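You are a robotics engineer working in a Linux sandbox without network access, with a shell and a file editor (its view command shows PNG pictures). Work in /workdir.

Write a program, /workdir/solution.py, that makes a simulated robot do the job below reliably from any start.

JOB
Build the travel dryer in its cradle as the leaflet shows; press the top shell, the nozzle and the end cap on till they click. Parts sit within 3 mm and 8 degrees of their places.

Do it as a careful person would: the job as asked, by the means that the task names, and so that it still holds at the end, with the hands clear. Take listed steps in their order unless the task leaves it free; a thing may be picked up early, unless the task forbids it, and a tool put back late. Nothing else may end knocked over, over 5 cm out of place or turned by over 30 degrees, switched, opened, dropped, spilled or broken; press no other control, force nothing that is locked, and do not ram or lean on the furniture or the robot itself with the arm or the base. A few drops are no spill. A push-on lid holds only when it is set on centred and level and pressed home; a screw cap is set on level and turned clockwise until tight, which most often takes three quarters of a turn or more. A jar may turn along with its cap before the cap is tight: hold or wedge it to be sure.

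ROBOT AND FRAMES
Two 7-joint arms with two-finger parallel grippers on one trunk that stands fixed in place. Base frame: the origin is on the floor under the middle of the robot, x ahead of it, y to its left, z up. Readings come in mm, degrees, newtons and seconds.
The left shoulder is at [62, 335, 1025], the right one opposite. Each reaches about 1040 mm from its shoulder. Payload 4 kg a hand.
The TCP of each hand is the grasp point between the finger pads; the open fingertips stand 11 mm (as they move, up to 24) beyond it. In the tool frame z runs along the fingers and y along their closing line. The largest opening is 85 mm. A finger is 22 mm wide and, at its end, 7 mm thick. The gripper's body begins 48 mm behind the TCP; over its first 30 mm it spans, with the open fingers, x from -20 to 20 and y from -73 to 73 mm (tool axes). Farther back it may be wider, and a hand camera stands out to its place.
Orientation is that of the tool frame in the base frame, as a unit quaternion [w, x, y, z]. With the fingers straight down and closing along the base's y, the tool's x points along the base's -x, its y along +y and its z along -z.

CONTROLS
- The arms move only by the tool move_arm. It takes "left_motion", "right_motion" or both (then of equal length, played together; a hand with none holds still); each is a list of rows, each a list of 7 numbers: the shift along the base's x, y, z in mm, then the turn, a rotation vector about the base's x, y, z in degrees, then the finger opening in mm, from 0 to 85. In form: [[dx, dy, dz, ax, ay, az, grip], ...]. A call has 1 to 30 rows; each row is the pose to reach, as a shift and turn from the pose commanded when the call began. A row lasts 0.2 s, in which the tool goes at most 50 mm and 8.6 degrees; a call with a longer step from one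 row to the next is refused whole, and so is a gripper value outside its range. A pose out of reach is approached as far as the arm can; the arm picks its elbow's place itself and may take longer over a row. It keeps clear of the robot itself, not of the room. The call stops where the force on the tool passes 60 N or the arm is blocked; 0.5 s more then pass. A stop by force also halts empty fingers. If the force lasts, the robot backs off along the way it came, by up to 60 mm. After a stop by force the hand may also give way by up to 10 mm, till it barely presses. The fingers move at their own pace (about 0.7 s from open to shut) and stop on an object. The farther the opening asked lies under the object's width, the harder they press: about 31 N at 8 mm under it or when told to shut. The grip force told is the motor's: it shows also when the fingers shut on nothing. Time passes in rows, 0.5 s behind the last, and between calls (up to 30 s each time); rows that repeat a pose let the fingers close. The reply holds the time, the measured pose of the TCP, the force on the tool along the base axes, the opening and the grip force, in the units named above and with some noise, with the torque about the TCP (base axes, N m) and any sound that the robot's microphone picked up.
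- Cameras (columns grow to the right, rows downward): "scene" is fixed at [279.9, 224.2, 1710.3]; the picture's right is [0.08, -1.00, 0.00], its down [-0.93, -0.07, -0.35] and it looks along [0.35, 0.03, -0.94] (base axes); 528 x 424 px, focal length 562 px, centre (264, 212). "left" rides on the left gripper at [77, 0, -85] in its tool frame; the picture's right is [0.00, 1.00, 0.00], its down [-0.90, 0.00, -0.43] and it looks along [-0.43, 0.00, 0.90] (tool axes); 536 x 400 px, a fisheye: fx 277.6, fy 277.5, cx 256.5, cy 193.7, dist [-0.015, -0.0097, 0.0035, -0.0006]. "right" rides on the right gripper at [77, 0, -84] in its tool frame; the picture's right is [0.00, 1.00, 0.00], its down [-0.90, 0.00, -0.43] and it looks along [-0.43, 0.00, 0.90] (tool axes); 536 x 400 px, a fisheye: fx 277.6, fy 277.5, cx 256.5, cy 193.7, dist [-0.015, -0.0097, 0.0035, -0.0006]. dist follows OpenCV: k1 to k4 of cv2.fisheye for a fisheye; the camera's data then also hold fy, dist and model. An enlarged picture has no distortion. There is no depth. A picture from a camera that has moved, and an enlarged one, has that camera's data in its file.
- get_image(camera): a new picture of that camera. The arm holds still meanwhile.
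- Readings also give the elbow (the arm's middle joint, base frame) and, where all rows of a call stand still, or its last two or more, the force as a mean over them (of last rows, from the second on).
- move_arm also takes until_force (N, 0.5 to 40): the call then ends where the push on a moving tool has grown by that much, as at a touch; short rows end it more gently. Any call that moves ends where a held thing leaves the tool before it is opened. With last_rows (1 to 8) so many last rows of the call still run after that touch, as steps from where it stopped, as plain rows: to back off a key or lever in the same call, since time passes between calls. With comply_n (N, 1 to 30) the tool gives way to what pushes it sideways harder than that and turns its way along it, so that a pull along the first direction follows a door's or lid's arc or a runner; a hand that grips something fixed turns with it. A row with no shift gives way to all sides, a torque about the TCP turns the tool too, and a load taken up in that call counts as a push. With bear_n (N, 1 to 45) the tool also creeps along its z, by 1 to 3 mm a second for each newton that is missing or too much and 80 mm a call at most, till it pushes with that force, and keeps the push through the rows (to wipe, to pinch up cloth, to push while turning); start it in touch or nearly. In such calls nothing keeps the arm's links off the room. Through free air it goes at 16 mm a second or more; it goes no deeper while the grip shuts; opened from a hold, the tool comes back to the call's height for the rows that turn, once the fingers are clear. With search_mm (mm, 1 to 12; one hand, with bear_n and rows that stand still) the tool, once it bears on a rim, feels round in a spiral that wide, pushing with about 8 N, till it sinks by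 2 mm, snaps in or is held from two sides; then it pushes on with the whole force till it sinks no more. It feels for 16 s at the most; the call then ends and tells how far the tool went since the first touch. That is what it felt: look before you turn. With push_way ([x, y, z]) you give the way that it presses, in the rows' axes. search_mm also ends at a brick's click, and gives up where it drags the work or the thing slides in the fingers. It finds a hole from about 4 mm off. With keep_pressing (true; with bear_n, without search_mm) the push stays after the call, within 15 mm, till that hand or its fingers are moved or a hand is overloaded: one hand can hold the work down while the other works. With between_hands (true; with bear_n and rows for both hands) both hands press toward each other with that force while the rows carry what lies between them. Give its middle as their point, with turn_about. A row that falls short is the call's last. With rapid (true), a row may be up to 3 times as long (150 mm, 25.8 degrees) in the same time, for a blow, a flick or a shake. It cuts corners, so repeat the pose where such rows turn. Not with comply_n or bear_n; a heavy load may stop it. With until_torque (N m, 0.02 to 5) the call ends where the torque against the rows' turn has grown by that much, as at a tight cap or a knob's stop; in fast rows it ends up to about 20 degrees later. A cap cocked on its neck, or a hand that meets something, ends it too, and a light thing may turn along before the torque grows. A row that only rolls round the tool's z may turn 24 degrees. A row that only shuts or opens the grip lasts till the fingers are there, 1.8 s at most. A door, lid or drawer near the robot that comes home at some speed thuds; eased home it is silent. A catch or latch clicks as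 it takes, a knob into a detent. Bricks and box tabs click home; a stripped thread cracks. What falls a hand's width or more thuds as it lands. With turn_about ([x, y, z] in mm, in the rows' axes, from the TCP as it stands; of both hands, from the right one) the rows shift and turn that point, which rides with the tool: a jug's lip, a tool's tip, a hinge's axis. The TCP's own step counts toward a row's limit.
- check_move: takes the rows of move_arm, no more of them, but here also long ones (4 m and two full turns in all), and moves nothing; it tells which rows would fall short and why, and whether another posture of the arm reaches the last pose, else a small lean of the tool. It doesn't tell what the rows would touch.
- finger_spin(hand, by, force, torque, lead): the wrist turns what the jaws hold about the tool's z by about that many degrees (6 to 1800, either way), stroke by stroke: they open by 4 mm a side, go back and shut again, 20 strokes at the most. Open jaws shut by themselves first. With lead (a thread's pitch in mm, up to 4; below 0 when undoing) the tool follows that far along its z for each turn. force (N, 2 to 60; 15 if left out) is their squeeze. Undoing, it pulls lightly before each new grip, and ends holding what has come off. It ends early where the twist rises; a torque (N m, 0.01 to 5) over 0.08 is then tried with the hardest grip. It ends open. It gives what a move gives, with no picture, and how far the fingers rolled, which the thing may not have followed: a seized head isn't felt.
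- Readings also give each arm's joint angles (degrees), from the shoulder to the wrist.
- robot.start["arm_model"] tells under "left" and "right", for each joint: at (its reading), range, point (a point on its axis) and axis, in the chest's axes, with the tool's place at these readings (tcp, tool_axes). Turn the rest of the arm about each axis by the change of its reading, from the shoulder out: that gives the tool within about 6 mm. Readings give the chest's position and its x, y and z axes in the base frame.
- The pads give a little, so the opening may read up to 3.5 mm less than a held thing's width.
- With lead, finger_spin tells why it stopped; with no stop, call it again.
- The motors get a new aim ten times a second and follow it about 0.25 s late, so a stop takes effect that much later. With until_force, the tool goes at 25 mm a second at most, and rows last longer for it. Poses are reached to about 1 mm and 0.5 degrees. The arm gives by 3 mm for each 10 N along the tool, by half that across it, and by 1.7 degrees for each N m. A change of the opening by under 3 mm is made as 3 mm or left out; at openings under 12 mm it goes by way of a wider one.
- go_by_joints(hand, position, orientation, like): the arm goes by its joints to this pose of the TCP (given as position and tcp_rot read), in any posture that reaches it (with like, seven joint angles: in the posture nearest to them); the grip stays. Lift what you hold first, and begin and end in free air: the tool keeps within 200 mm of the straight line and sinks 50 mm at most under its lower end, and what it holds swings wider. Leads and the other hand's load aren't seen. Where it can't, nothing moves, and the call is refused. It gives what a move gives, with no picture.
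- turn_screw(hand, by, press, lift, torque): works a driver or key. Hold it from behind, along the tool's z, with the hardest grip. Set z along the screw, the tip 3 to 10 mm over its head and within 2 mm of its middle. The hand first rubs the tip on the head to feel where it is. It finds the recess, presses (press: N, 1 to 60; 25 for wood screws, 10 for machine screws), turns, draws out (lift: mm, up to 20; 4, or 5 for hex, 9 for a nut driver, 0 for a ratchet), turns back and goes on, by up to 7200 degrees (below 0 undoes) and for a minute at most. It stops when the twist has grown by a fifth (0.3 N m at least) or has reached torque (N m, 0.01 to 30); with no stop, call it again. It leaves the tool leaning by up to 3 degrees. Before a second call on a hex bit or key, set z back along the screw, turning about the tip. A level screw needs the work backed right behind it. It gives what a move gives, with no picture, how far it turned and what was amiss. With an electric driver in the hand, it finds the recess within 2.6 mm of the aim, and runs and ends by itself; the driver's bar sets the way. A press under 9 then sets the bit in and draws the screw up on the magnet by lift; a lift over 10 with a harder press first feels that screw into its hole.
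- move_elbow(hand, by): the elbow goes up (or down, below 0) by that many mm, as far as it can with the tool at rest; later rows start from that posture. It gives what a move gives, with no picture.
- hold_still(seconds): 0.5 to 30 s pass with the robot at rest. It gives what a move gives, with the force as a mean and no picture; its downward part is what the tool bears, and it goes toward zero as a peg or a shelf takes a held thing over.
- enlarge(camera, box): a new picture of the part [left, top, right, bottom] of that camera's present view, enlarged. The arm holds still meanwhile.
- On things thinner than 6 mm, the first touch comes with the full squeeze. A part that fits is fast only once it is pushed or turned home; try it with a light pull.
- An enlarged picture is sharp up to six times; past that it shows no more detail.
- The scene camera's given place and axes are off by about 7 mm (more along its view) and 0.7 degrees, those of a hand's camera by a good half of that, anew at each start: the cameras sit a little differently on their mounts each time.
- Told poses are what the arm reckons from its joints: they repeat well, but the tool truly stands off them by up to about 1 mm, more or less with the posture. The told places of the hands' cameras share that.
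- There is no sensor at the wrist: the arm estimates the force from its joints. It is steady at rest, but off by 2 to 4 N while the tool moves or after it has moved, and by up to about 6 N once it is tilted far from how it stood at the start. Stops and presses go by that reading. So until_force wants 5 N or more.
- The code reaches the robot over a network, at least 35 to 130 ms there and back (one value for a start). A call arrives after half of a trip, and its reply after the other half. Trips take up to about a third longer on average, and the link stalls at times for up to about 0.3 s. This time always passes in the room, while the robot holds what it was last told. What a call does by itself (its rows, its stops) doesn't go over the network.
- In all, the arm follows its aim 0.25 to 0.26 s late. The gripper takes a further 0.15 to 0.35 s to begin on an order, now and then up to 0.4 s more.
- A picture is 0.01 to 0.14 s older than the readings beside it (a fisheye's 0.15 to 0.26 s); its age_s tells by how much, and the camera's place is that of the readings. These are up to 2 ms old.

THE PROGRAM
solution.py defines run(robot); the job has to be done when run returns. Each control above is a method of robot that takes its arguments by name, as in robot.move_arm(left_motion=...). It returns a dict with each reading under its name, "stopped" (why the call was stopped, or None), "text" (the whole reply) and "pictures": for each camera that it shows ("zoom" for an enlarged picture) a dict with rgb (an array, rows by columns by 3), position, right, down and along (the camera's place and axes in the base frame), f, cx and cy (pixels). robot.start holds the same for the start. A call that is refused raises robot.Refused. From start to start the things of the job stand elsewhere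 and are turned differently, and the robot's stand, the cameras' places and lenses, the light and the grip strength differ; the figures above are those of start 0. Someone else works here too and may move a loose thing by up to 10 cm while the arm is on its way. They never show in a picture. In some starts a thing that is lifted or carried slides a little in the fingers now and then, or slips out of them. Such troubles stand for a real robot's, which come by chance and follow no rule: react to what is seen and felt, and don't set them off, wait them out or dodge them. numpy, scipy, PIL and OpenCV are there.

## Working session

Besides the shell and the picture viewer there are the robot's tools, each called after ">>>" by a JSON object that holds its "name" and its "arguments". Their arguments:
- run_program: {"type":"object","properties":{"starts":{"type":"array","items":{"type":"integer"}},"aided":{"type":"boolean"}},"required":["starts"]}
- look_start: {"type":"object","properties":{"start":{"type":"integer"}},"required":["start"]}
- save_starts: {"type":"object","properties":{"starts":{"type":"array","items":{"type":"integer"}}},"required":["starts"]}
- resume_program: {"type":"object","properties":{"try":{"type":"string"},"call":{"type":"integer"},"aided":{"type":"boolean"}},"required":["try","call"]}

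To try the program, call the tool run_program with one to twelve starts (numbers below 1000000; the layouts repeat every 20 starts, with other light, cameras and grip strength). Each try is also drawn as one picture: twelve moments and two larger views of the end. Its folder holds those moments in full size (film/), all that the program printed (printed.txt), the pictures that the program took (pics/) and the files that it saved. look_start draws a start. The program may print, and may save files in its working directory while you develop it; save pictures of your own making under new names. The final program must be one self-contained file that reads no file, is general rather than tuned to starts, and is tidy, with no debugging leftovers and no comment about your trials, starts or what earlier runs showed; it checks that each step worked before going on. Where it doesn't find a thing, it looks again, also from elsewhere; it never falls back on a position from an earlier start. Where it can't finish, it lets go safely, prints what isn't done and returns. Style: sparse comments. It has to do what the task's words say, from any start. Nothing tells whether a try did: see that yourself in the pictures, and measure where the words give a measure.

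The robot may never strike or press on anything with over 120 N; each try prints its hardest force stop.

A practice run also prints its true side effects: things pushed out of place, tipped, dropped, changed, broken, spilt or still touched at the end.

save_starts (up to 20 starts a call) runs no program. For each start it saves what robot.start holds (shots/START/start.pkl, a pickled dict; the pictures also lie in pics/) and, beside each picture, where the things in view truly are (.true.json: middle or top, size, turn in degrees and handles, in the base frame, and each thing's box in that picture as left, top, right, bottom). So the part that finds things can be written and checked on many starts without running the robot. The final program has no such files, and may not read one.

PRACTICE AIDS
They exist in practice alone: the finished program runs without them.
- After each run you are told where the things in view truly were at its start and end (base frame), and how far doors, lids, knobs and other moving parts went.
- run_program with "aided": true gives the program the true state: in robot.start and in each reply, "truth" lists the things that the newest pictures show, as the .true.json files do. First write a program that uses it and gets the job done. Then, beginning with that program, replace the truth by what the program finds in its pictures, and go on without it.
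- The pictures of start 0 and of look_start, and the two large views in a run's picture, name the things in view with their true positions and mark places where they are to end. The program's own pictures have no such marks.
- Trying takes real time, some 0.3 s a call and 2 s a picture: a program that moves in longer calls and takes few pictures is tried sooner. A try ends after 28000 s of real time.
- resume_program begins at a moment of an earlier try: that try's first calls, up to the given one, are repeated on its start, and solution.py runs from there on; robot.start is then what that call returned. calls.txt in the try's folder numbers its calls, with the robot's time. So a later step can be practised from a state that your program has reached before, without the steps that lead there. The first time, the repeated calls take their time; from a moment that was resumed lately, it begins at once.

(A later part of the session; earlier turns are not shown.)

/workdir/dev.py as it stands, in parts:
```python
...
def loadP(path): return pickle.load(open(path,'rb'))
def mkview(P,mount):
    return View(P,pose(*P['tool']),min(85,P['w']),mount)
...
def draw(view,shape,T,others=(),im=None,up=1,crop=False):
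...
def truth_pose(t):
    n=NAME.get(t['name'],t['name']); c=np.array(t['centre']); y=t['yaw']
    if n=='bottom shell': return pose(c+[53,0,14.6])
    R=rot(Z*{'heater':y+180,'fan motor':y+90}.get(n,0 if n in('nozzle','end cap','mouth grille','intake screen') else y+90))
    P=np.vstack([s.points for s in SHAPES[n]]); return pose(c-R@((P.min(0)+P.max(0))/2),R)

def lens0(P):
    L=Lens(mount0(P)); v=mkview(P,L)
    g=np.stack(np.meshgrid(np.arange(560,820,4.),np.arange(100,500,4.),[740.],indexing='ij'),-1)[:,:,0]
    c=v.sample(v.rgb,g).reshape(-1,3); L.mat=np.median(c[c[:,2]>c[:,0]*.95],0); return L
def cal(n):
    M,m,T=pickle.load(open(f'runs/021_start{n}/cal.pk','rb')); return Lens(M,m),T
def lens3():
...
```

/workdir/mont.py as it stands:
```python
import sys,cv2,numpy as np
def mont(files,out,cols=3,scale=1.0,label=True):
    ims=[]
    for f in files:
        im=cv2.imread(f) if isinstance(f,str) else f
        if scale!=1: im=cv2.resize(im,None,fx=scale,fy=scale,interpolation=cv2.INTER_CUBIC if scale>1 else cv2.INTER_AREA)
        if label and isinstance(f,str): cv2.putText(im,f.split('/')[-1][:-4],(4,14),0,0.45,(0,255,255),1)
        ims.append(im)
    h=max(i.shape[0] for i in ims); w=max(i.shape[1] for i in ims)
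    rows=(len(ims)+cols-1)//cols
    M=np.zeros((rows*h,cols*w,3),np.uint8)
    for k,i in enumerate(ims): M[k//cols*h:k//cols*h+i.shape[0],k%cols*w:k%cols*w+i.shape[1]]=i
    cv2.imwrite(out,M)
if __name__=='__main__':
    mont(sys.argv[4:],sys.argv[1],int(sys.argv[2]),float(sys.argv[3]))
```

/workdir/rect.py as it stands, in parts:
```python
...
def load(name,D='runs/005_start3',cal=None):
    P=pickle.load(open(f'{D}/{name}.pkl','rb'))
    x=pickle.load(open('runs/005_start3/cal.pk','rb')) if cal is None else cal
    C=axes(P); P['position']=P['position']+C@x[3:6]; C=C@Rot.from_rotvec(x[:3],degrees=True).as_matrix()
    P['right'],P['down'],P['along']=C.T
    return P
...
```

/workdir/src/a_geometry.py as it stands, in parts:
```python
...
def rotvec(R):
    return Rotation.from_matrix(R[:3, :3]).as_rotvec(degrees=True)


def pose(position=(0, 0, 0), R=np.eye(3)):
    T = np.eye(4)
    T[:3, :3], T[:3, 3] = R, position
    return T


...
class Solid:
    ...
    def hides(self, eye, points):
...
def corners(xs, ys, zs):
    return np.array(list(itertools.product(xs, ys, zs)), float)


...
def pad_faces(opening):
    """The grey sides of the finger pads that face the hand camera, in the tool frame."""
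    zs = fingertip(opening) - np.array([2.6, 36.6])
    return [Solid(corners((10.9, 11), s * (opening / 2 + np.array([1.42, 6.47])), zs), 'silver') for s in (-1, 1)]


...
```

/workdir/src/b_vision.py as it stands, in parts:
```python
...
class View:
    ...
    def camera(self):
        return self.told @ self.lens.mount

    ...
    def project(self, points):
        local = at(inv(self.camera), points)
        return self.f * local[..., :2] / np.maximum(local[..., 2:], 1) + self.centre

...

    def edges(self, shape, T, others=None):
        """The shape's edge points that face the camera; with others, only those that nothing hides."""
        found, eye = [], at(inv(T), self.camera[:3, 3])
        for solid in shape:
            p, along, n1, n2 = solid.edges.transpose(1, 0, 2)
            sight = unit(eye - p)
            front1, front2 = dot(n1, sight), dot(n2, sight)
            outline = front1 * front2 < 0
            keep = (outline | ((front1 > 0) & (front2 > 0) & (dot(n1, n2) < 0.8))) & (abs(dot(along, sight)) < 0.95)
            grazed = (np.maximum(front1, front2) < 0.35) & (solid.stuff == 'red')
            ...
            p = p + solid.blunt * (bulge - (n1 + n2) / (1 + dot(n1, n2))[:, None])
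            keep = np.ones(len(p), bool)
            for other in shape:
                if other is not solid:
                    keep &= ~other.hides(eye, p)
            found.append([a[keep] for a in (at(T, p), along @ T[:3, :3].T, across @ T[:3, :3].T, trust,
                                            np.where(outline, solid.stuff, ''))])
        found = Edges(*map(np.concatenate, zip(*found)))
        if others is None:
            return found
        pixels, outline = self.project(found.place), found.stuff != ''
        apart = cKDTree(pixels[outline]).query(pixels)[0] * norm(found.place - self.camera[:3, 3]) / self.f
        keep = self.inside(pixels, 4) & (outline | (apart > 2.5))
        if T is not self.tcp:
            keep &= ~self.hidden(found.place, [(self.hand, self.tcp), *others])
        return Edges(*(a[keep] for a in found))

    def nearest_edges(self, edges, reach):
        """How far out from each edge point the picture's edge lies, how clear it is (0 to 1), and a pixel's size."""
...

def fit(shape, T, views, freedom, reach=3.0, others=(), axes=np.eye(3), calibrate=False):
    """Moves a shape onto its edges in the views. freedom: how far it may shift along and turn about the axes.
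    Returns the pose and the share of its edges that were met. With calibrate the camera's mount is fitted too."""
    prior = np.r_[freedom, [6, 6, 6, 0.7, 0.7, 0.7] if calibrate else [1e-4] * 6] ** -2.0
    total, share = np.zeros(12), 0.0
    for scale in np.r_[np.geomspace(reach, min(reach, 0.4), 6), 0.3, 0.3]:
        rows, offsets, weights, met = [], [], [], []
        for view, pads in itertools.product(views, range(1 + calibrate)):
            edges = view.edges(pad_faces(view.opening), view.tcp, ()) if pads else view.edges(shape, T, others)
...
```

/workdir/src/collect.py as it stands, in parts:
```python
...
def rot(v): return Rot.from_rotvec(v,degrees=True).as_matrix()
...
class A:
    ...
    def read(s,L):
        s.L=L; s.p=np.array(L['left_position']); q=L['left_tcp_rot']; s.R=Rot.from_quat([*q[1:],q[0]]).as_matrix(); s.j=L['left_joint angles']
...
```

View /workdir/v/a.png

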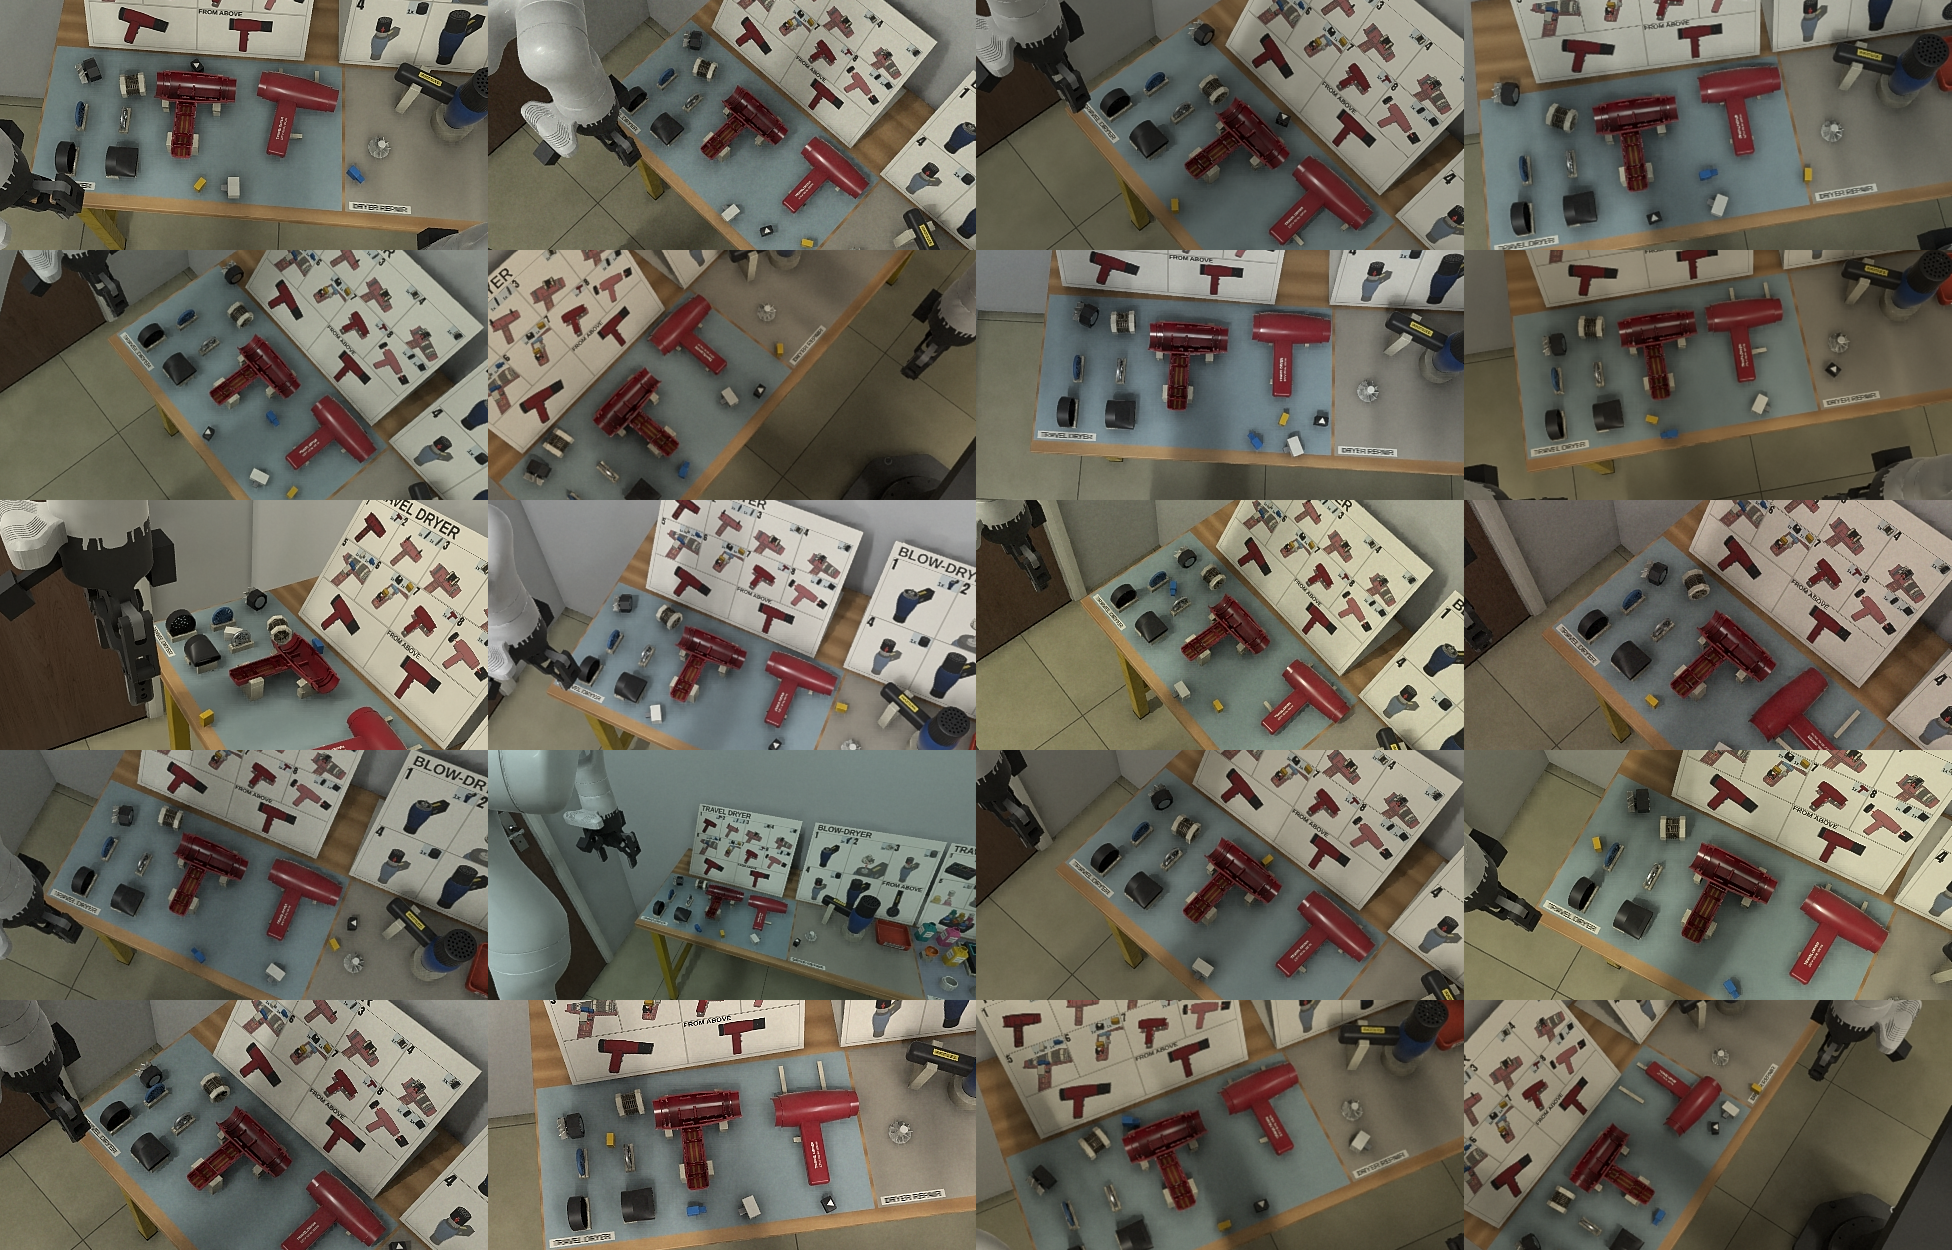

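```bash
cd /workdir && python - <<'E'
import json,glob
for n in range(20):
    T={}
    for f in glob.glob(f'shots/{n}/pics/*.true.json'):
        d=json.load(open(f))
        if n==0 and not T: print(str(d)[:300])
        d=d if isinstance(d,list) else d.get('things',d)
        for t in (d if isinstance(d,list) else [dict(v,name=k) for k,v in d.items()]): T[t['name']]=t
    if 'bottom shell' not in T: print(n,list(T)); continue
    key='middle' if 'middle' in T['bottom shell'] else 'centre'
    s=T['bottom shell'][key][1]-293
    print(n,'sh',T['bottom shell'][key][0],s,' '.join(f"{k.split()[0][:4]}({T[k][key][0]:.0f},{T[k][key][1]-s:.0f},{T[k].get('yaw',T[k].get('turn')):.0f})" for k in ('heater','fan motor','switch block','cold shot button','cord inlet','capacitor','top shell','blow-dryer body','new fan') if k in T))
E
```

```text
{'time_s': 0.0, 'things': [{'name': 'heater', 'centre': [750.0, 412.0, 760.0], 'size': [40.0, 40.0, 44.0], 'yaw': -168.0, 'tilt': 90, 'foot_top_z': [740.0, 780.0], 'box': [159, 132, 186, 158]}, {'name': 'fan motor', 'centre': [773.0, 499.0, 760.0], 'size': [40.0, 40.0, 38.0], 'yaw': -85.0, 'tilt': 9
0 ['heater', 'fan motor', 'mouth grille', 'intake screen', 'cold shot button', 'switch block', 'capacitor', 'cord inlet', 'top shell', 'slim nozzle', 'end cap', 'new fan', 'filter cap', 'blow-dryer body']
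1 ['heater', 'fan motor', 'mouth grille', 'intake screen', 'cold shot button', 'switch block', 'capacitor', 'cord inlet', 'top shell', 'slim nozzle', 'end cap', 'square lotion bottle', 'little funnel', 'kit caddy', 'square spray bottle', 'square shampoo bottle']
2 sh 690.0 -50.0 heat(757,415,176) fan(825,532,-107) swit(570,137,125) cold(579,21,-77) cord(818,285,-66) capa(554,284,53) top(731,119,-86) new(668,-53,-90)
3 sh 690.0 0.0 heat(765,425,152) fan(830,521,-130) swit(568,179,60) cold(623,182,-84) cord(561,288,100) capa(593,11,-13) top(730,98,-90)
4 sh 690.0 50.0 heat(781,432,179) fan(836,528,-118) swit(577,128,-156) cold(683,205,-94) cord(559,264,19) capa(613,66,12) top(730,98,-90) new(668,-53,-90)
5 ['heater', 'fan motor', 'mouth grille', 'intake screen', 'cold shot button', 'switch block', 'capacitor', 'cord inlet', 'top shell', 'slim nozzle', 'end cap', 'new fan', 'filter cap', 'blow-dryer body']
6 ['heater', 'fan motor', 'mouth grille', 'intake screen', 'cold shot button', 'switch block', 'capacitor', 'cord inlet', 'top shell', 'slim nozzle', 'end cap', 'filter cap']
7 ['heater', 'fan motor', 'mouth grille', 'intake screen', 'cold shot button', 'switch block', 'capacitor', 'cord inlet', 'top shell', 'slim nozzle', 'end cap', 'new fan', 'filter cap', 'lint basket']
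8 sh 690.0 -50.0 heat(764,415,162) fan(776,537,-103) swit(687,458,50) cold(811,350,79) cord(575,49,-68) capa(540,268,-166) top(706,88,-97)
9 ['heater', 'fan motor', 'mouth grille', 'intake screen', 'cold shot button', 'switch block', 'capacitor', 'cord inlet', 'top shell', 'slim nozzle', 'end cap', 'square lotion bottle', 'little funnel', 'kit caddy', 'square spray bottle', 'square shampoo bottle']
10 ['heater', 'fan motor', 'mouth grille', 'intake screen', 'cold shot button', 'switch block', 'capacitor', 'cord inlet', 'top shell', 'slim nozzle', 'end cap', 'square lotion bottle', 'little funnel', 'square spray bottle', 'square shampoo bottle', 'kit caddy']
11 ['heater', 'fan motor', 'mouth grille', 'intake screen', 'cold shot button', 'switch block', 'capacitor', 'cord inlet', 'top shell', 'slim nozzle', 'end cap', 'new fan', 'filter cap']
12 ['heater', 'fan motor', 'mouth grille', 'intake screen', 'cold shot button', 'switch block', 'capacitor', 'cord inlet', 'top shell', 'slim nozzle', 'end cap', 'square lotion bottle', 'little funnel', 'square spray bottle', 'kit caddy', 'filter cap']
13 ['heater', 'fan motor', 'mouth grille', 'intake screen', 'cold shot button', 'switch block', 'capacitor', 'cord inlet', 'top shell', 'slim nozzle', 'end cap', 'little funnel', 'square lotion bottle', 'filter cap', 'square shampoo bottle', 'square spray bottle']
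14 sh 690.0 0.0 heat(747,439,-173) fan(767,526,-134) swit(554,231,-173) cold(553,35,-74) cord(600,-56,-142) capa(801,278,-8) top(730,102,-94)
15 sh 690.0 -50.0 heat(777,428,-153) fan(794,508,-81) swit(568,92,-56) cold(569,207,-120) cord(544,155,-178) capa(690,536,-138) top(715,93,-96)
16 sh 690.0 0.0 heat(776,432,169) fan(702,542,-114) swit(554,174,63) cold(604,101,122) cord(795,-10,140) capa(563,57,-112) top(730,98,-90) new(668,-53,-90)
17 ['heater', 'fan motor', 'mouth grille', 'intake screen', 'cold shot button', 'switch block', 'capacitor', 'cord inlet', 'top shell', 'slim nozzle', 'end cap', 'new fan']
18 sh 690.0 50.0 heat(789,415,-162) fan(760,525,-89) swit(599,-36,-150) cold(806,338,-115) cord(567,183,-95) capa(559,258,88) top(723,89,-87) blow(750,-142,-25) new(668,-53,-90)
19 ['heater', 'fan motor', 'mouth grille', 'intake screen', 'cold shot button', 'switch block', 'capacitor', 'cord inlet', 'top shell', 'slim nozzle', 'end cap', 'filter cap', 'new fan', 'blow-dryer body']
```

```bash
cd /workdir && python - <<'E'
import json,glob
for n in (0,18,16):
    for f in glob.glob(f'shots/{n}/pics/*.true.json'):
        for t in json.load(open(f))['things']:
            if t['name'] in('blow-dryer body','filter cap','cord inlet'): print(n,t)
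from dev import *
mont([cv2.resize(cv2.imread(f'shots/{n}/pics/000_scene.png')[y:y+200,328:],None,fx=3,fy=3,interpolation=cv2.INTER_CUBIC) for n,y in((0,80),(12,120),(9,200))]+[cv2.imread(f'shots/16/pics/000_{k}.png') for k in('scene','right','left')],'v/a.png',3)
E
```

```text
0 {'name': 'cord inlet', 'centre': [803.0, 296.0, 750.0], 'size': [24.0, 16.0, 21.0], 'yaw': 40.0, 'tilt': 0, 'foot_top_z': [740.0, 761.0], 'box': [230, 118, 244, 133]}
0 {'name': 'filter cap', 'centre': [728.0, -188.0, 884.0], 'size': [59.0, 59.0, 52.0], 'yaw': -25.0, 'tilt': 0, 'foot_top_z': [858.0, 910.0], 'box': [500, 127, 528, 173]}
0 {'name': 'blow-dryer body', 'centre': [749.0, -142.0, 813.0], 'size': [68.0, 170.0, 146.0], 'yaw': -25.0, 'tilt': 0, 'foot_top_z': [740.0, 886.0], 'box': [434, 122, 528, 189]}
0 {'name': 'cord inlet', 'centre': [803.0, 296.0, 750.0], 'size': [24.0, 16.0, 21.0], 'yaw': 40.0, 'tilt': 0, 'foot_top_z': [740.0, 761.0]}
0 {'name': 'filter cap', 'centre': [728.0, -188.0, 884.0], 'size': [59.0, 59.0, 52.0], 'yaw': -25.0, 'tilt': 0, 'foot_top_z': [858.0, 910.0], 'box': [135, 348, 175, 393]}
0 {'name': 'blow-dryer body', 'centre': [749.0, -142.0, 813.0], 'size': [68.0, 170.0, 146.0], 'yaw': -25.0, 'tilt': 0, 'foot_top_z': [740.0, 886.0], 'box': [130, 310, 230, 374]}
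0 {'name': 'cord inlet', 'centre': [803.0, 296.0, 750.0], 'size': [24.0, 16.0, 21.0], 'yaw': 40.0, 'tilt': 0, 'foot_top_z': [740.0, 761.0]}
0 {'name': 'filter cap', 'centre': [728.0, -188.0, 884.0], 'size': [59.0, 59.0, 52.0], 'yaw': -25.0, 'tilt': 0, 'foot_top_z': [858.0, 910.0], 'box': [-13, 258, 19, 299]}
0 {'name': 'blow-dryer body', 'centre': [749.0, -142.0, 813.0], 'size': [68.0, 170.0, 146.0], 'yaw': -25.0, 'tilt': 0, 'foot_top_z': [740.0, 886.0], 'box': [-2, 241, 56, 297]}
18 {'name': 'cord inlet', 'centre': [567.0, 233.0, 750.0], 'size': [24.0, 16.0, 21.0], 'yaw': -95.0, 'tilt': 0, 'foot_top_z': [740.0, 761.0], 'box': [317, 258, 334, 273]}
18 {'name': 'filter cap', 'centre': [728.0, -138.0, 884.0], 'size': [59.0, 59.0, 52.0], 'yaw': -25.0, 'tilt': 0, 'foot_top_z': [858.0, 910.0], 'box': [468, 57, 513, 103]}
18 {'name': 'blow-dryer body', 'centre': [750.0, -92.0, 813.0], 'size': [68.0, 170.0, 146.0], 'yaw': -25.0, 'tilt': 0, 'foot_top_z': [740.0, 886.0], 'box': [402, 76, 502, 123]}
18 {'name': 'cord inlet', 'centre': [567.0, 233.0, 750.0], 'size': [24.0, 16.0, 21.0], 'yaw': -95.0, 'tilt': 0, 'foot_top_z': [740.0, 761.0]}
18 {'name': 'filter cap', 'centre': [728.0, -138.0, 884.0], 'size': [59.0, 59.0, 52.0], 'yaw': -25.0, 'tilt': 0, 'foot_top_z': [858.0, 910.0], 'box': [146, 341, 179, 379]}
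18 {'name': 'blow-dryer body', 'centre': [750.0, -92.0, 813.0], 'size': [68.0, 170.0, 146.0], 'yaw': -25.0, 'tilt': 0, 'foot_top_z': [740.0, 886.0], 'box': [139, 304, 233, 367]}
18 {'name': 'cord inlet', 'centre': [567.0, 233.0, 750.0], 'size': [24.0, 16.0, 21.0], 'yaw': -95.0, 'tilt': 0, 'foot_top_z': [740.0, 761.0], 'box': [53, 179, 70, 193]}
18 {'name': 'filter cap', 'centre': [728.0, -138.0, 884.0], 'size': [59.0, 59.0, 52.0], 'yaw': -25.0, 'tilt': 0, 'foot_top_z': [858.0, 910.0], 'box': [-45, 254, -21, 296]}
18 {'name': 'blow-dryer body', 'centre': [750.0, -92.0, 813.0], 'size': [68.0, 170.0, 146.0], 'yaw': -25.0, 'tilt': 0, 'foot_top_z': [740.0, 886.0], 'box': [-41, 234, 12, 295]}
16 {'name': 'cord inlet', 'centre': [795.0, -10.0, 750.0], 'size': [24.0, 16.0, 21.0], 'yaw': 140.0, 'tilt': 0, 'foot_top_z': [740.0, 761.0], 'box': [428, 301, 447, 314]}
16 {'name': 'filter cap', 'centre': [728.0, -188.0, 884.0], 'size': [59.0, 59.0, 52.0], 'yaw': -25.0, 'tilt': 0, 'foot_top_z': [858.0, 910.0], 'box': [503, 383, 528, 424]}
16 {'name': 'cord inlet', 'centre': [795.0, -10.0, 750.0], 'size': [24.0, 16.0, 21.0], 'yaw': 140.0, 'tilt': 0, 'foot_top_z': [740.0, 761.0], 'box': [244, 305, 256, 319]}
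16 {'name': 'filter cap', 'centre': [728.0, -188.0, 884.0], 'size': [59.0, 59.0, 52.0], 'yaw': -25.0, 'tilt': 0, 'foot_top_z': [858.0, 910.0], 'box': [131, 314, 175, 358]}
16 {'name': 'cord inlet', 'centre': [795.0, -10.0, 750.0], 'size': [24.0, 16.0, 21.0], 'yaw': 140.0, 'tilt': 0, 'foot_top_z': [740.0, 761.0], 'box': [71, 262, 84, 278]}
16 {'name': 'filter cap', 'centre': [728.0, -188.0, 884.0], 'size': [59.0, 59.0, 52.0], 'yaw': -25.0, 'tilt': 0, 'foot_top_z': [858.0, 910.0], 'box': [-24, 251, 10, 295]}
```

View /workdir/v/a.png

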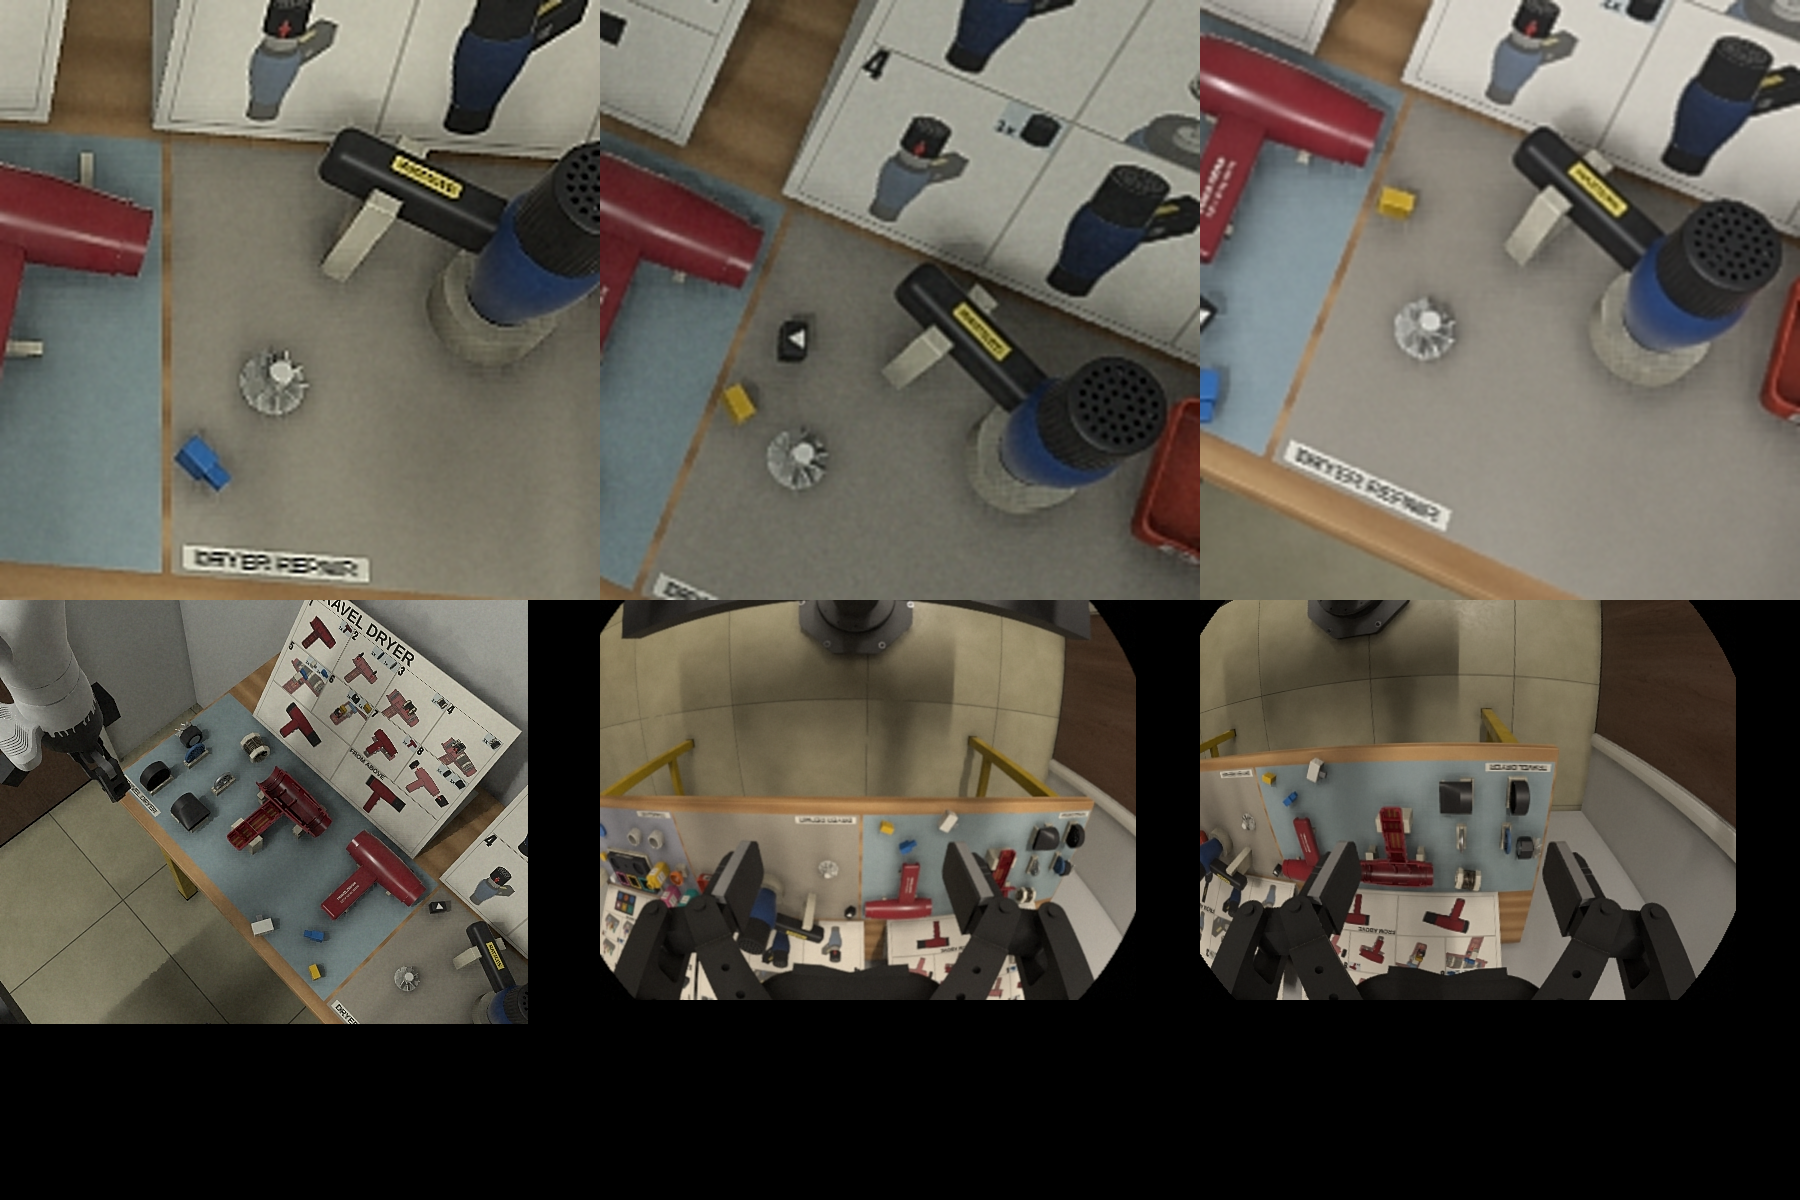

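```bash
cd /workdir && grep -n -i -B2 -A1 "left the tool\|thud" runs/0{06,07,08,09,10,11}_start3/printed.txt | cut -c1-220 | head -70; grep -n -i "grip\b\|width\| w " runs/006_start3/printed.txt | cut -c1-200 | head -20; head -c 1200 runs/006_start3/calls.txt
```

```text
runs/008_start3/printed.txt-1-motor grip [821.7 514.3 781.4] e[ 0.1 -0.8 -0.5] [-0.  -0.   0.1] F [1.4, -1.4, 1.3] w 42.1 39.0
runs/008_start3/printed.txt:2:None [765.9 401.7 879.3] e[22.3 91.  -0.7] [-1.  -7.8 -7.6] F [1.5, -0.2, 0.3] w 30.7 0.1 heard: thud stopped in row 4 (left hand): the held thing left the tool; the commanded pose is now th
runs/008_start3/printed.txt-3-motor hover k2 [743.9 310.  834.2] e[ 0.3 -0.7  0.2] [ 0.2 -0.1 -0.2] F [0.7, -1.2, 2.1] w 30.7 0.1
--
runs/010_start3/printed.txt-1-motor grip [824.4 522.4 777.9] e[ 0.3 -0.3 -0.1] [-0.3  0.  -0.1] F [1.8, -2.5, -0.7] w 38.5 32.7
runs/010_start3/printed.txt-2-lift [793.8 521.8 827.4] e[-0.3 -0.9 -0.6] [-0.1 -0.1  0.1] F [1.0, -0.4, 0.7] w 38.5 33.0
runs/010_start3/printed.txt:3:None [724.3 414.2 848. ] e[ 74.3 114.2 -22. ] [ 0.2 -0.5 41.2] F [-0.5, -0.9, 0.7] w 28.9 0.2 stopped in row 5 (left hand): the held thing left the tool; the commanded pose is now the measur
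runs/010_start3/printed.txt-4-stage [626.5 180.  778.2] e[-0.3  0.   0.2] [0.  0.  0.1] F [1.1, -1.5, 1.4] w 28.9 0.0
1:screen grip [682.6 500.2 794.2] e[ 0.   0.5 -0. ] [-0.1 -0.2  0.2] F [1.9, -0.9, 2.5] w 4.7 36.0 
2:screen hover [743.4 345.9 842.5] e[-0.2 -1.2  0.8] [-0.5 -0.2 -0.2] F [1.8, -1.3, 0.7] w 4.7 35.8 
3:screen hover [743.9 346.9 840.8] e[ 0.3 -0.2 -0.9] [0.2 0.  0.1] F [1.7, 0.6, 1.2] w 4.7 36.2 
4:screen hover [743.5 346.9 842.1] e[-0.1 -0.2  0.4] [0.2 0.  0.1] F [2.1, 0.4, 0.4] w 4.7 35.6 
5:screen down [742.9 348.  816. ] e[-0.7  0.9  2.3] [-0.1  0.1 -0.2] F [0.0, -0.2, 1.8] w 4.7 36.1 stopped in row 10 (left hand): the force on the tool changed by as much as was asked; the commanded p
6:screen open [743.9 347.8 816.2] e[ 1.  -0.2  0.2] [0. 0. 0.] F [0.7, -0.9, 1.2] w 14.8 0.0 
8:grille grip [682.4 419.7 791.8] e[-0.2  0.   0.1] [ 0.2  0.3 -0. ] F [0.6, 0.5, -0.2] w 4.7 35.9 
9:grille hover [743.7 240.5 841.7] e[ 0.1  0.3 -0. ] [-0.1 -0.1  0.1] F [1.2, -0.8, 1.5] w 4.7 36.3 
10:grille hover [743.4 239.6 841.1] e[-0.2 -0.6 -0.6] [-0.1 -0.   0.1] F [0.9, -1.4, 0.6] w 4.7 36.1 
11:grille hover [743.5 240.4 842.5] e[-0.1  0.2  0.8] [ 0.3 -0.1 -0.5] F [2.2, -0.7, 1.4] w 4.7 36.3 
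12:grille down [743.2 240.3 815. ] e[-0.4  0.1  1.3] [-0.1  0.1  0.1] F [0.7, 0.6, 3.8] w 4.7 35.9 
13:grille open [743.6 240.7 813.5] e[ 0.4  0.4 -1.5] [0. 0. 0.] F [2.1, -0.7, 1.1] w 14.8 0.2 
15:heater grip [766.7 424.  784.4] e[ 0.8 -1.1  1.4] [-0.3  0.1 -0.2] F [2.6, 0.8, 3.9] w 40.0 31.4 
16:heater hover [743.2 271.6 833.8] e[-0.4 -0.1 -0.2] [ 0.1 -0.1 -0. ] F [2.8, -0.1, -0.1] w 40.0 31.1 
17:heater hover [743.2 271.4 833.3] e[-0.4 -0.3 -0.7] [ 0.1 -0.1 -0. ] F [3.1, 0.0, -0.1] w 40.0 31.4 
18:heater hover [744.6 272.2 834. ] e[1.  0.5 0. ] [-0.3  0.5 -0. ] F [1.3, -0.2, 1.7] w 40.0 31.1 
19:heater down [744.4 271.4 815. ] e[ 0.8 -0.3  9. ] [ 0.1 -0.1 -0. ] F [-0.1, -1.0, 2.1] w 40.0 30.7 stopped in row 9 (left hand): the force on the tool changed by as much as was asked; the commanded
20:heater open [744.4 271.4 815. ] e[0. 0. 0.] [0. 0. 0.] F [-0.1, -1.0, 1.6] w 46.0 0.2 
22:switch grip [565.4 173.7 774.6] e[-0.2  0.2  0.4] [0.1 0.3 0. ] F [2.7, -1.2, 1.7] w 34.1 38.7 
23:switch hover [671.7 306.9 822.7] e[ 0.1  0.2 -0.1] [ 0.2  0.  -0.2] F [1.0, -0.6, 2.0] w 34.1 38.5 
1 3.8 s move_arm
2 5.9 s move_arm
3 7.5 s move_arm
4 8.4 s move_arm
5 9.4 s move_arm
6 9.4 s enlarge
7 11.0 s move_arm
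8 12.0 s move_arm
9 12.9 s move_arm
10 13.9 s move_arm
11 15.4 s move_arm
12 15.5 s enlarge
13 16.7 s move_arm
14 18.2 s move_arm
15 19.4 s move_arm
16 20.6 s move_arm
17 21.6 s move_arm
18 21.6 s enlarge
19 24.5 s move_arm
20 26.2 s move_arm
21 27.1 s move_arm
22 27.1 s enlarge
23 27.9 s move_arm
24 29.8 s move_arm
25 32.1 s move_arm
26 33.1 s move_arm
27 34.0 s move_arm
28 34.1 s enlarge
29 35.6 s move_arm
30 36.6 s move_arm
31 38.2 s move_arm
32 38.2 s enlarge
33 39.4 s move_arm
34 41.9 s move_arm
35 43.0 s move_arm
36 44.0 s move_arm
37 45.0 s move_arm
38 45.0 s enlarge
39 47.6 s move_arm
40 49.3 s move_arm
41 50.2 s move_arm
42 50.2 s enlarge
43 51.2 s move_arm
44 53.3 s move_arm
45 54.9 s move_arm
46 55.8 s move_arm
47 57.5 s move_arm
48 57.6 s enlarge
49 59.2 s move_arm
50 60.1 s move_arm
51 61.1 s move_arm
52 62.6 s move_arm
53 62.7 s enlarge
54 63.9 s move_arm
55 65.2 s move_arm
56 66.6 s move_arm
57 67.5 s move_arm
58 68.6 s move_arm
59 68.6 s enlarge
60 71.0 s move_arm
61 72.8 s move_arm
62 73.5 s move_arm
63 73.6 s enlarge
64 74.4 s move_arm
65 76.3 s m
```

```bash
cd /workdir && python - <<'E'
from dev import *
rows=[]
for n in (0,1,5,8,11,14,18,19):
    for s,j,e in loadP(f'runs/021_start{n}/log.pk'):
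        az=np.degrees(np.arctan2(s[1]-335,s[0]-62)); rows.append([*s,az,*j,*e])
A=np.array(rows); A=A[A[:,0]>520]
d=A[:,13]+A[:,3]; print(len(A))
B=np.c_[np.ones(len(A)),A[:,6],np.hypot(A[:,0]-62,A[:,1]-335)-650]; c=np.linalg.lstsq(B,d,rcond=None)[0]; print(c,(d-B@c).std(),abs(d-B@c).max())
print(A[::9,[0,1,2,3,4,5,6,7,8,9,10,11,12,13]].round(0))
import pickle
S=pickle.load(open('shots/0/start.pkl','rb')); print([(j['range']) for j in S['arm_model']['left']['joints']] if 'joints' in S['arm_model']['left'] else S['arm_model']['left']); print([k for k in S])
E
```

```text
174
[-1.1   1.    0.01] 7.653548756110771 25.991849618666237
[[ 636.  326.  984.   31.   -0.    0.   -1.    8.   40.   16.   62.  -10.   80.  -25.]
 [ 682.  420.  862.  -44.   -0.    0.    8.   -9.   53.   -2.   58.    2.   70.   52.]
 [ 568.  270.  850.   60.    0.    0.   -7.   20.   40.   22.   90.  -17.   54.  -52.]
 [ 693.  243.  916.  100.    0.    0.   -8.    6.   52.   -4.   49.    3.   79. -110.]
 [ 559.  145.  849.   37.    0.   -0.  -21.    8.   43.  -20.   84.   17.   56.  -70.]
 [ 640.  162.  960.   -0.    0.   -0.  -17.   12.   45.  -10.   56.    8.   80.  -20.]
 [ 777.  537.  858.  -62.    3.  -10.   16.  -22.   67.  -25.   32.   24.   74.   70.]
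 [ 644.  334.  976.   31.   -0.   -0.   -0.    1.   41.    2.   60.   -2.   79.  -30.]
 [ 682.  370.  862.  -43.    0.   -0.    3.  -10.   53.  -16.   59.   14.   69.   39.]
 [ 574.   -1.  850.   87.   -0.   -0.  -33.   38.   51.   11.   64.  -10.   66. -114.]
 [ 693.  292.  916. -100.   -0.    0.   -4.   -6.   54.  -26.   50.   21.   80.   86.]
 [ 774.  437.  858.   64.    2.  -10.    8.   -6.   60.    9.   44.   -9.   67.  -51.]
 [ 645.  338.  977.   31.   -0.   -0.    0.    0.   41.    3.   59.   -2.   80.  -29.]
 [ 682.  420.  862.   54.    0.   -0.    8.   -5.   52.    7.   58.   -6.   69.  -42.]
 [ 553.   35.  850.    7.    0.    0.  -31.   27.   46.   -8.   74.    6.   60.  -42.]
 [ 693.  343.  916. -100.    0.    0.    1.  -10.   53.  -24.   50.   19.   80.   92.]
 [ 743.  570.  859.  107.    3.   -9.   19.  -14.   60.   18.   44.  -17.   68.  -80.]
 [ 680.  300.  960.    0.   -0.    0.   -3.    7.   48.   11.   50.   -8.   83.    1.]
 [ 682.  420.  860.   -1.   -0.   -0.    8.   -4.   52.   10.   58.   -9.   70.   14.]
 [ 557.  -28.  850.  -79.    0.   -0.  -36.   32.   52.   -9.   63.    8.   66.   38.]]
{'at': [26.09, 12.75, 56.31, 87.13, -10.67, 85.74, -149.78], 'range': [[-175.0, 175.0], [-126.0, 126.0], [-175.0, 175.0], [2.0, 145.0], [-175.0, 175.0], [-117.0, 117.0], [-175.0, 175.0]], 'point': [[60.0, 330.0, -128.4], [62.4, 334.8, 0.0], [106.9, 320.1, 205.2], [151.7, 294.2, 409.2], [334.2, 393.8, 392.7], [425.4, 447.0, 384.9], [425.7, 446.8, 217.5]], 'axis': [[0.0, 0.0, -1.0], [0.4398, 0.8981, 0.0], [0.1983, -0.0971, 0.9753], [-0.4848, 0.8551, 0.1837], [0.8607, 0.5037, -0.0735], [-0.5052, 0.863, -0.001], [0.0012, -0.0004, -1.0]], 'slides': [False, False, False, False, False, False, False], 'tcp': [425.9, 446.7, 75.4], 'tool_axes': [[-1.0, -0.0021, -0.0012],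 [-0.0021, 1.0, -0.0004], [0.0012, -0.0004, -1.0]]}
['stopped', 'text', 'clock', 'left_position', 'left_tcp_rot', 'left_wrist_force', 'left_wrist_torque', 'left_grip_width', 'left_gripper_force', 'left_joint angles', 'left_elbow', 'right_position', 'right_tcp_rot', 'right_wrist_force', 'right_wrist_torque', 'right_grip_width', 'right_gripper_force', 'right_joint angles', 'right_elbow', 'chest position', 'chest axes', 'pictures', 'arm_model']
```

```bash
cd /workdir && python - <<'E'
s=open('src/b_vision.py').read()
old=s[s.index("def fit("):]
new='''def fit(shape, T, views, freedom, reach=3.0, others=(), axes=np.eye(3)):
    """Moves a shape onto its edges in the views. freedom: how far it may shift along and turn about the axes.
    Returns the pose and the share of its edges that were met."""
    prior = np.maximum(freedom, 1e-3) ** -2.0
    total, share = np.zeros(6), 0.0
    for scale in np.r_[np.geomspace(reach, min(reach, 0.4), 6), 0.3, 0.3]:
        rows = []
        for view in views:
            edges = p, _, across, trust, _ = view.edges(shape, T, others)
            if len(p) >= 5:
                offset, clear, pixel = view.nearest_edges(edges, scale)
                weight = clear * trust * min(1, 50 / len(p)) / max(0.2, 0.5 * pixel, 0.3 * scale) ** 2
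                met = clear * np.exp(-0.5 * (offset / max(0.4, pixel)) ** 2)
                rows.append(np.column_stack([across @ axes, np.radians(np.cross(p - T[:3, 3], across)) @ axes,
                                             offset, weight, met, trust]))
        if not rows:
            return T, 0.0
        rows = np.vstack(rows)
        A, (offset, weight, met, trust) = rows[:, :6], rows[:, 6:].T
        share, change = np.average(met, weights=trust), np.zeros(6)
        for _ in range(4):
            robust = weight / (1 + ((offset - A @ change) / scale) ** 2)
            change = np.linalg.solve(A.T @ (A * robust[:, None]) + np.diag(prior), A.T @ (offset * robust) - prior * total)
        total += change
        T = pose(T[:3, 3] + axes @ change[:3], rot(axes @ change[3:6]) @ T[:3, :3])
    return T, share


def calibrate(view):
    """Corrects the camera's mount so that the finger pads are seen where they are. Returns the share of edges met."""
    pads, freedom, axes = pad_faces(view.opening), [8, 8, 8, 0.5, 0.5, 0.5], view.camera[:3, :3]
    starts = [pose(axes @ shift) @ view.tcp for shift in corners((-4, 0, 4), (-4, 4), (-7, 0, 7))]
    seen, _ = max((fit(pads, T, [view], freedom, 3, None, axes) for T in starts), key=lambda found: found[1])
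    seen, share = fit(pads, seen, [view], freedom, 1, None, axes)
    view.lens.mount = inv(view.told) @ view.tcp @ inv(seen) @ view.camera
    return share
'''
s=s.replace(old,new)
s=s.replace('''    def edges(self, shape, T, others=None):
        """The shape's edge points that face the camera; with others, only those that nothing hides."""''','''    def edges(self, shape, T, others):
        """The shape's edge points in sight. Unless others is None, the hand and these things may hide some."""''')
s=s.replace('''        if others is None:
            return found
''','').replace('''        if T is not self.tcp:
''','''        if others is not None:
''')
open('src/b_vision.py','w').write(s)
E
cat > t1.py <<'E'
from dev import *
import time
def resid(v,sh,T,up=3,mag=15,others=()):
    im=draw(v,sh,T,up=up,others=others); e=v.edges(sh,T,others); o,c,_=v.nearest_edges(e,1.0)
    a=(v.project(e[0])+.5)*up-.5; b=(v.project(e[0]+mag*o[:,None]*e[2])+.5)*up-.5
    for p,q,k in zip(a,b,c):
        if k>.5: cv2.line(im,tuple(p.astype(int)),tuple(q.astype(int)),(0,255,255),1,cv2.LINE_AA)
    lo=np.maximum(a.min(0)-40,0).astype(int); hi=(a.max(0)+40).astype(int); return im[lo[1]:hi[1],lo[0]:hi[0]]
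if __name__=='__main__':
  for n in (0,1,5,8,11,14,18,19):
    Ps=[loadP(f'runs/021_start{n}/{k}.pkl') for k in('s0','s1','c0','c1','c2')]
    L=lens0(Ps[0]); M0=L.mount.copy(); V=[mkview(P,L) for P in Ps]
    for v in V[:2]+V[3:4]:
        L.mount=M0.copy(); t=time.time(); s=calibrate(v); print(n,L.mount[:3,3]-M0[:3,3],rotvec(L.mount),round(s,2),round(time.time()-t,1))
    T0=truth_pose([t for t in Ps[0]['truth'] if t['name']=='bottom shell'][0]); sh=SHAPES['bottom shell']
    T,s=fit(sh,T0,V[2:],[5,5,1,.01,.01,3],3)
    print('   ',T[:3,3]-T0[:3,3],rotvec(T),round(s,2),*[ (fit(sh,T,[v],[3,3,.01,.01,.01,1],1.5)[0]-T)[:2,3] for v in V])
    pickle.dump((L.mount,L.mat,T),open(f'runs/021_start{n}/cal.pk','wb'))
E
python t1.py
```

```text
0 [-0.39  4.44 -3.95] [ 0.03 -0.03  0.29] 0.96 0.4
0 [ 0.22  4.23 -3.94] [-0.11 -0.2   0.55] 0.97 0.4
0 [-0.7   4.33 -4.03] [-0.07  0.11  0.24] 0.98 0.4
    [0.84 0.41 0.31] [ 0.   -0.    0.23] 0.69 [0.13 0.06] [0.18 0.24] [-1.42  0.27] [-0.02 -0.04] [0.32 0.6 ]
1 [-0.94  2.82 -0.83] [ 0.35  0.07 -0.02] 0.96 0.4
1 [-0.76  2.25 -0.61] [0.02 0.06 0.06] 0.98 0.4
1 [-1.22  2.64 -0.91] [ 0.16  0.16 -0.2 ] 0.98 0.4
    [ 0.14 -0.21 -0.53] [ 0.   -0.    0.04] 0.9 [0.34 2.34] [ 0.05 -0.02] [0.19 0.57] [ 0.   -0.11] [-0.13 -0.04]
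5 [ 1.22 -0.12 -1.21] [ 0.29 -0.35  0.06] 0.95 0.4
5 [ 1.39 -0.51 -1.02] [ 0.07 -0.33  0.23] 0.94 0.4
5 [ 1.08 -0.45 -1.05] [ 0.09 -0.34 -0.06] 0.97 0.4
    [-0.13 -0.14  0.25] [-0.   -0.   -0.07] 0.86 [ 0.1  -2.47] [-0.81 -0.12] [ 0.15 -0.21] [-0.08  0.08] [ 0.06 -0.32]
8 [-0.82 -0.   -3.11] [0.04 0.17 0.1 ] 0.96 0.4
8 [-0.93 -0.2  -2.97] [-0.07  0.28  0.14] 0.98 0.4
8 [-1.43 -0.01 -3.19] [-0.04  0.42 -0.08] 0.98 0.4
    [ 0.15 -0.31 -1.04] [0.   0.   0.09] 0.87 [0.5  2.14] [0.46 0.59] [-0.11  0.7 ] [ 0.06 -0.13] [-0.06 -0.11]
11 [3.01 4.38 1.34] [ 0.05 -0.02  0.17] 0.96 0.4
11 [3.41 4.03 1.61] [-0.15 -0.05  0.53] 0.97 0.4
11 [2.95 4.61 1.24] [0.16 0.01 0.16] 0.97 0.4
    [-0.08  1.12 -1.41] [ 0.   -0.    0.15] 0.87 [0.47 0.27] [ 0.83 -0.8 ] [-0.18  0.14] [0.05 0.02] [ 0.04 -0.04]
14 [ -0.8    3.21 -10.59] [ 0.25  0.22 -0.02] 0.95 0.4
14 [  0.13   3.01 -10.52] [ 0.13 -0.11  0.19] 0.97 0.4
14 [ -0.92   3.07 -10.6 ] [ 0.15  0.28 -0.09] 0.97 0.4
    [ 0.68 -0.5  -2.03] [0.   0.   0.31] 0.76 [0.35 0.48] [0.38 0.68] [-0.05  0.71] [ 0.46 -0.24] [-0.23 -0.21]
18 [-0.81  1.45 -3.93] [0.72 0.01 0.06] 0.94 0.4
18 [ 0.08  0.76 -3.87] [ 0.22 -0.24  0.43] 0.93 0.4
18 [-1.68  1.03 -3.9 ] [ 0.39  0.34 -0.19] 0.98 0.4
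    [ 0.71 -0.41 -0.67] [0.   0.   0.07] 0.77 [ 0.03 -2.31] [ 1.15 -0.9 ] [-0.19  0.76] [ 0.04 -0.25] [0.02 0.9 ]
19 [ 2.17 -0.94  7.17] [ 0.79  0.09 -0.11] 0.94 0.4
19 [ 2.59 -1.01  6.87] [ 0.57 -0.13 -0.15] 0.96 0.4
19 [ 1.49 -1.2   7.09] [ 0.52  0.36 -0.33] 0.96 0.4
    [-0.66  0.07 -0.04] [-0.   -0.    0.14] 0.79 [ 0.39 -0.29] [ 0.47 -0.94] [-0.35  0.07] [-0.02  0.07] [ 0.52 -0.19]
```

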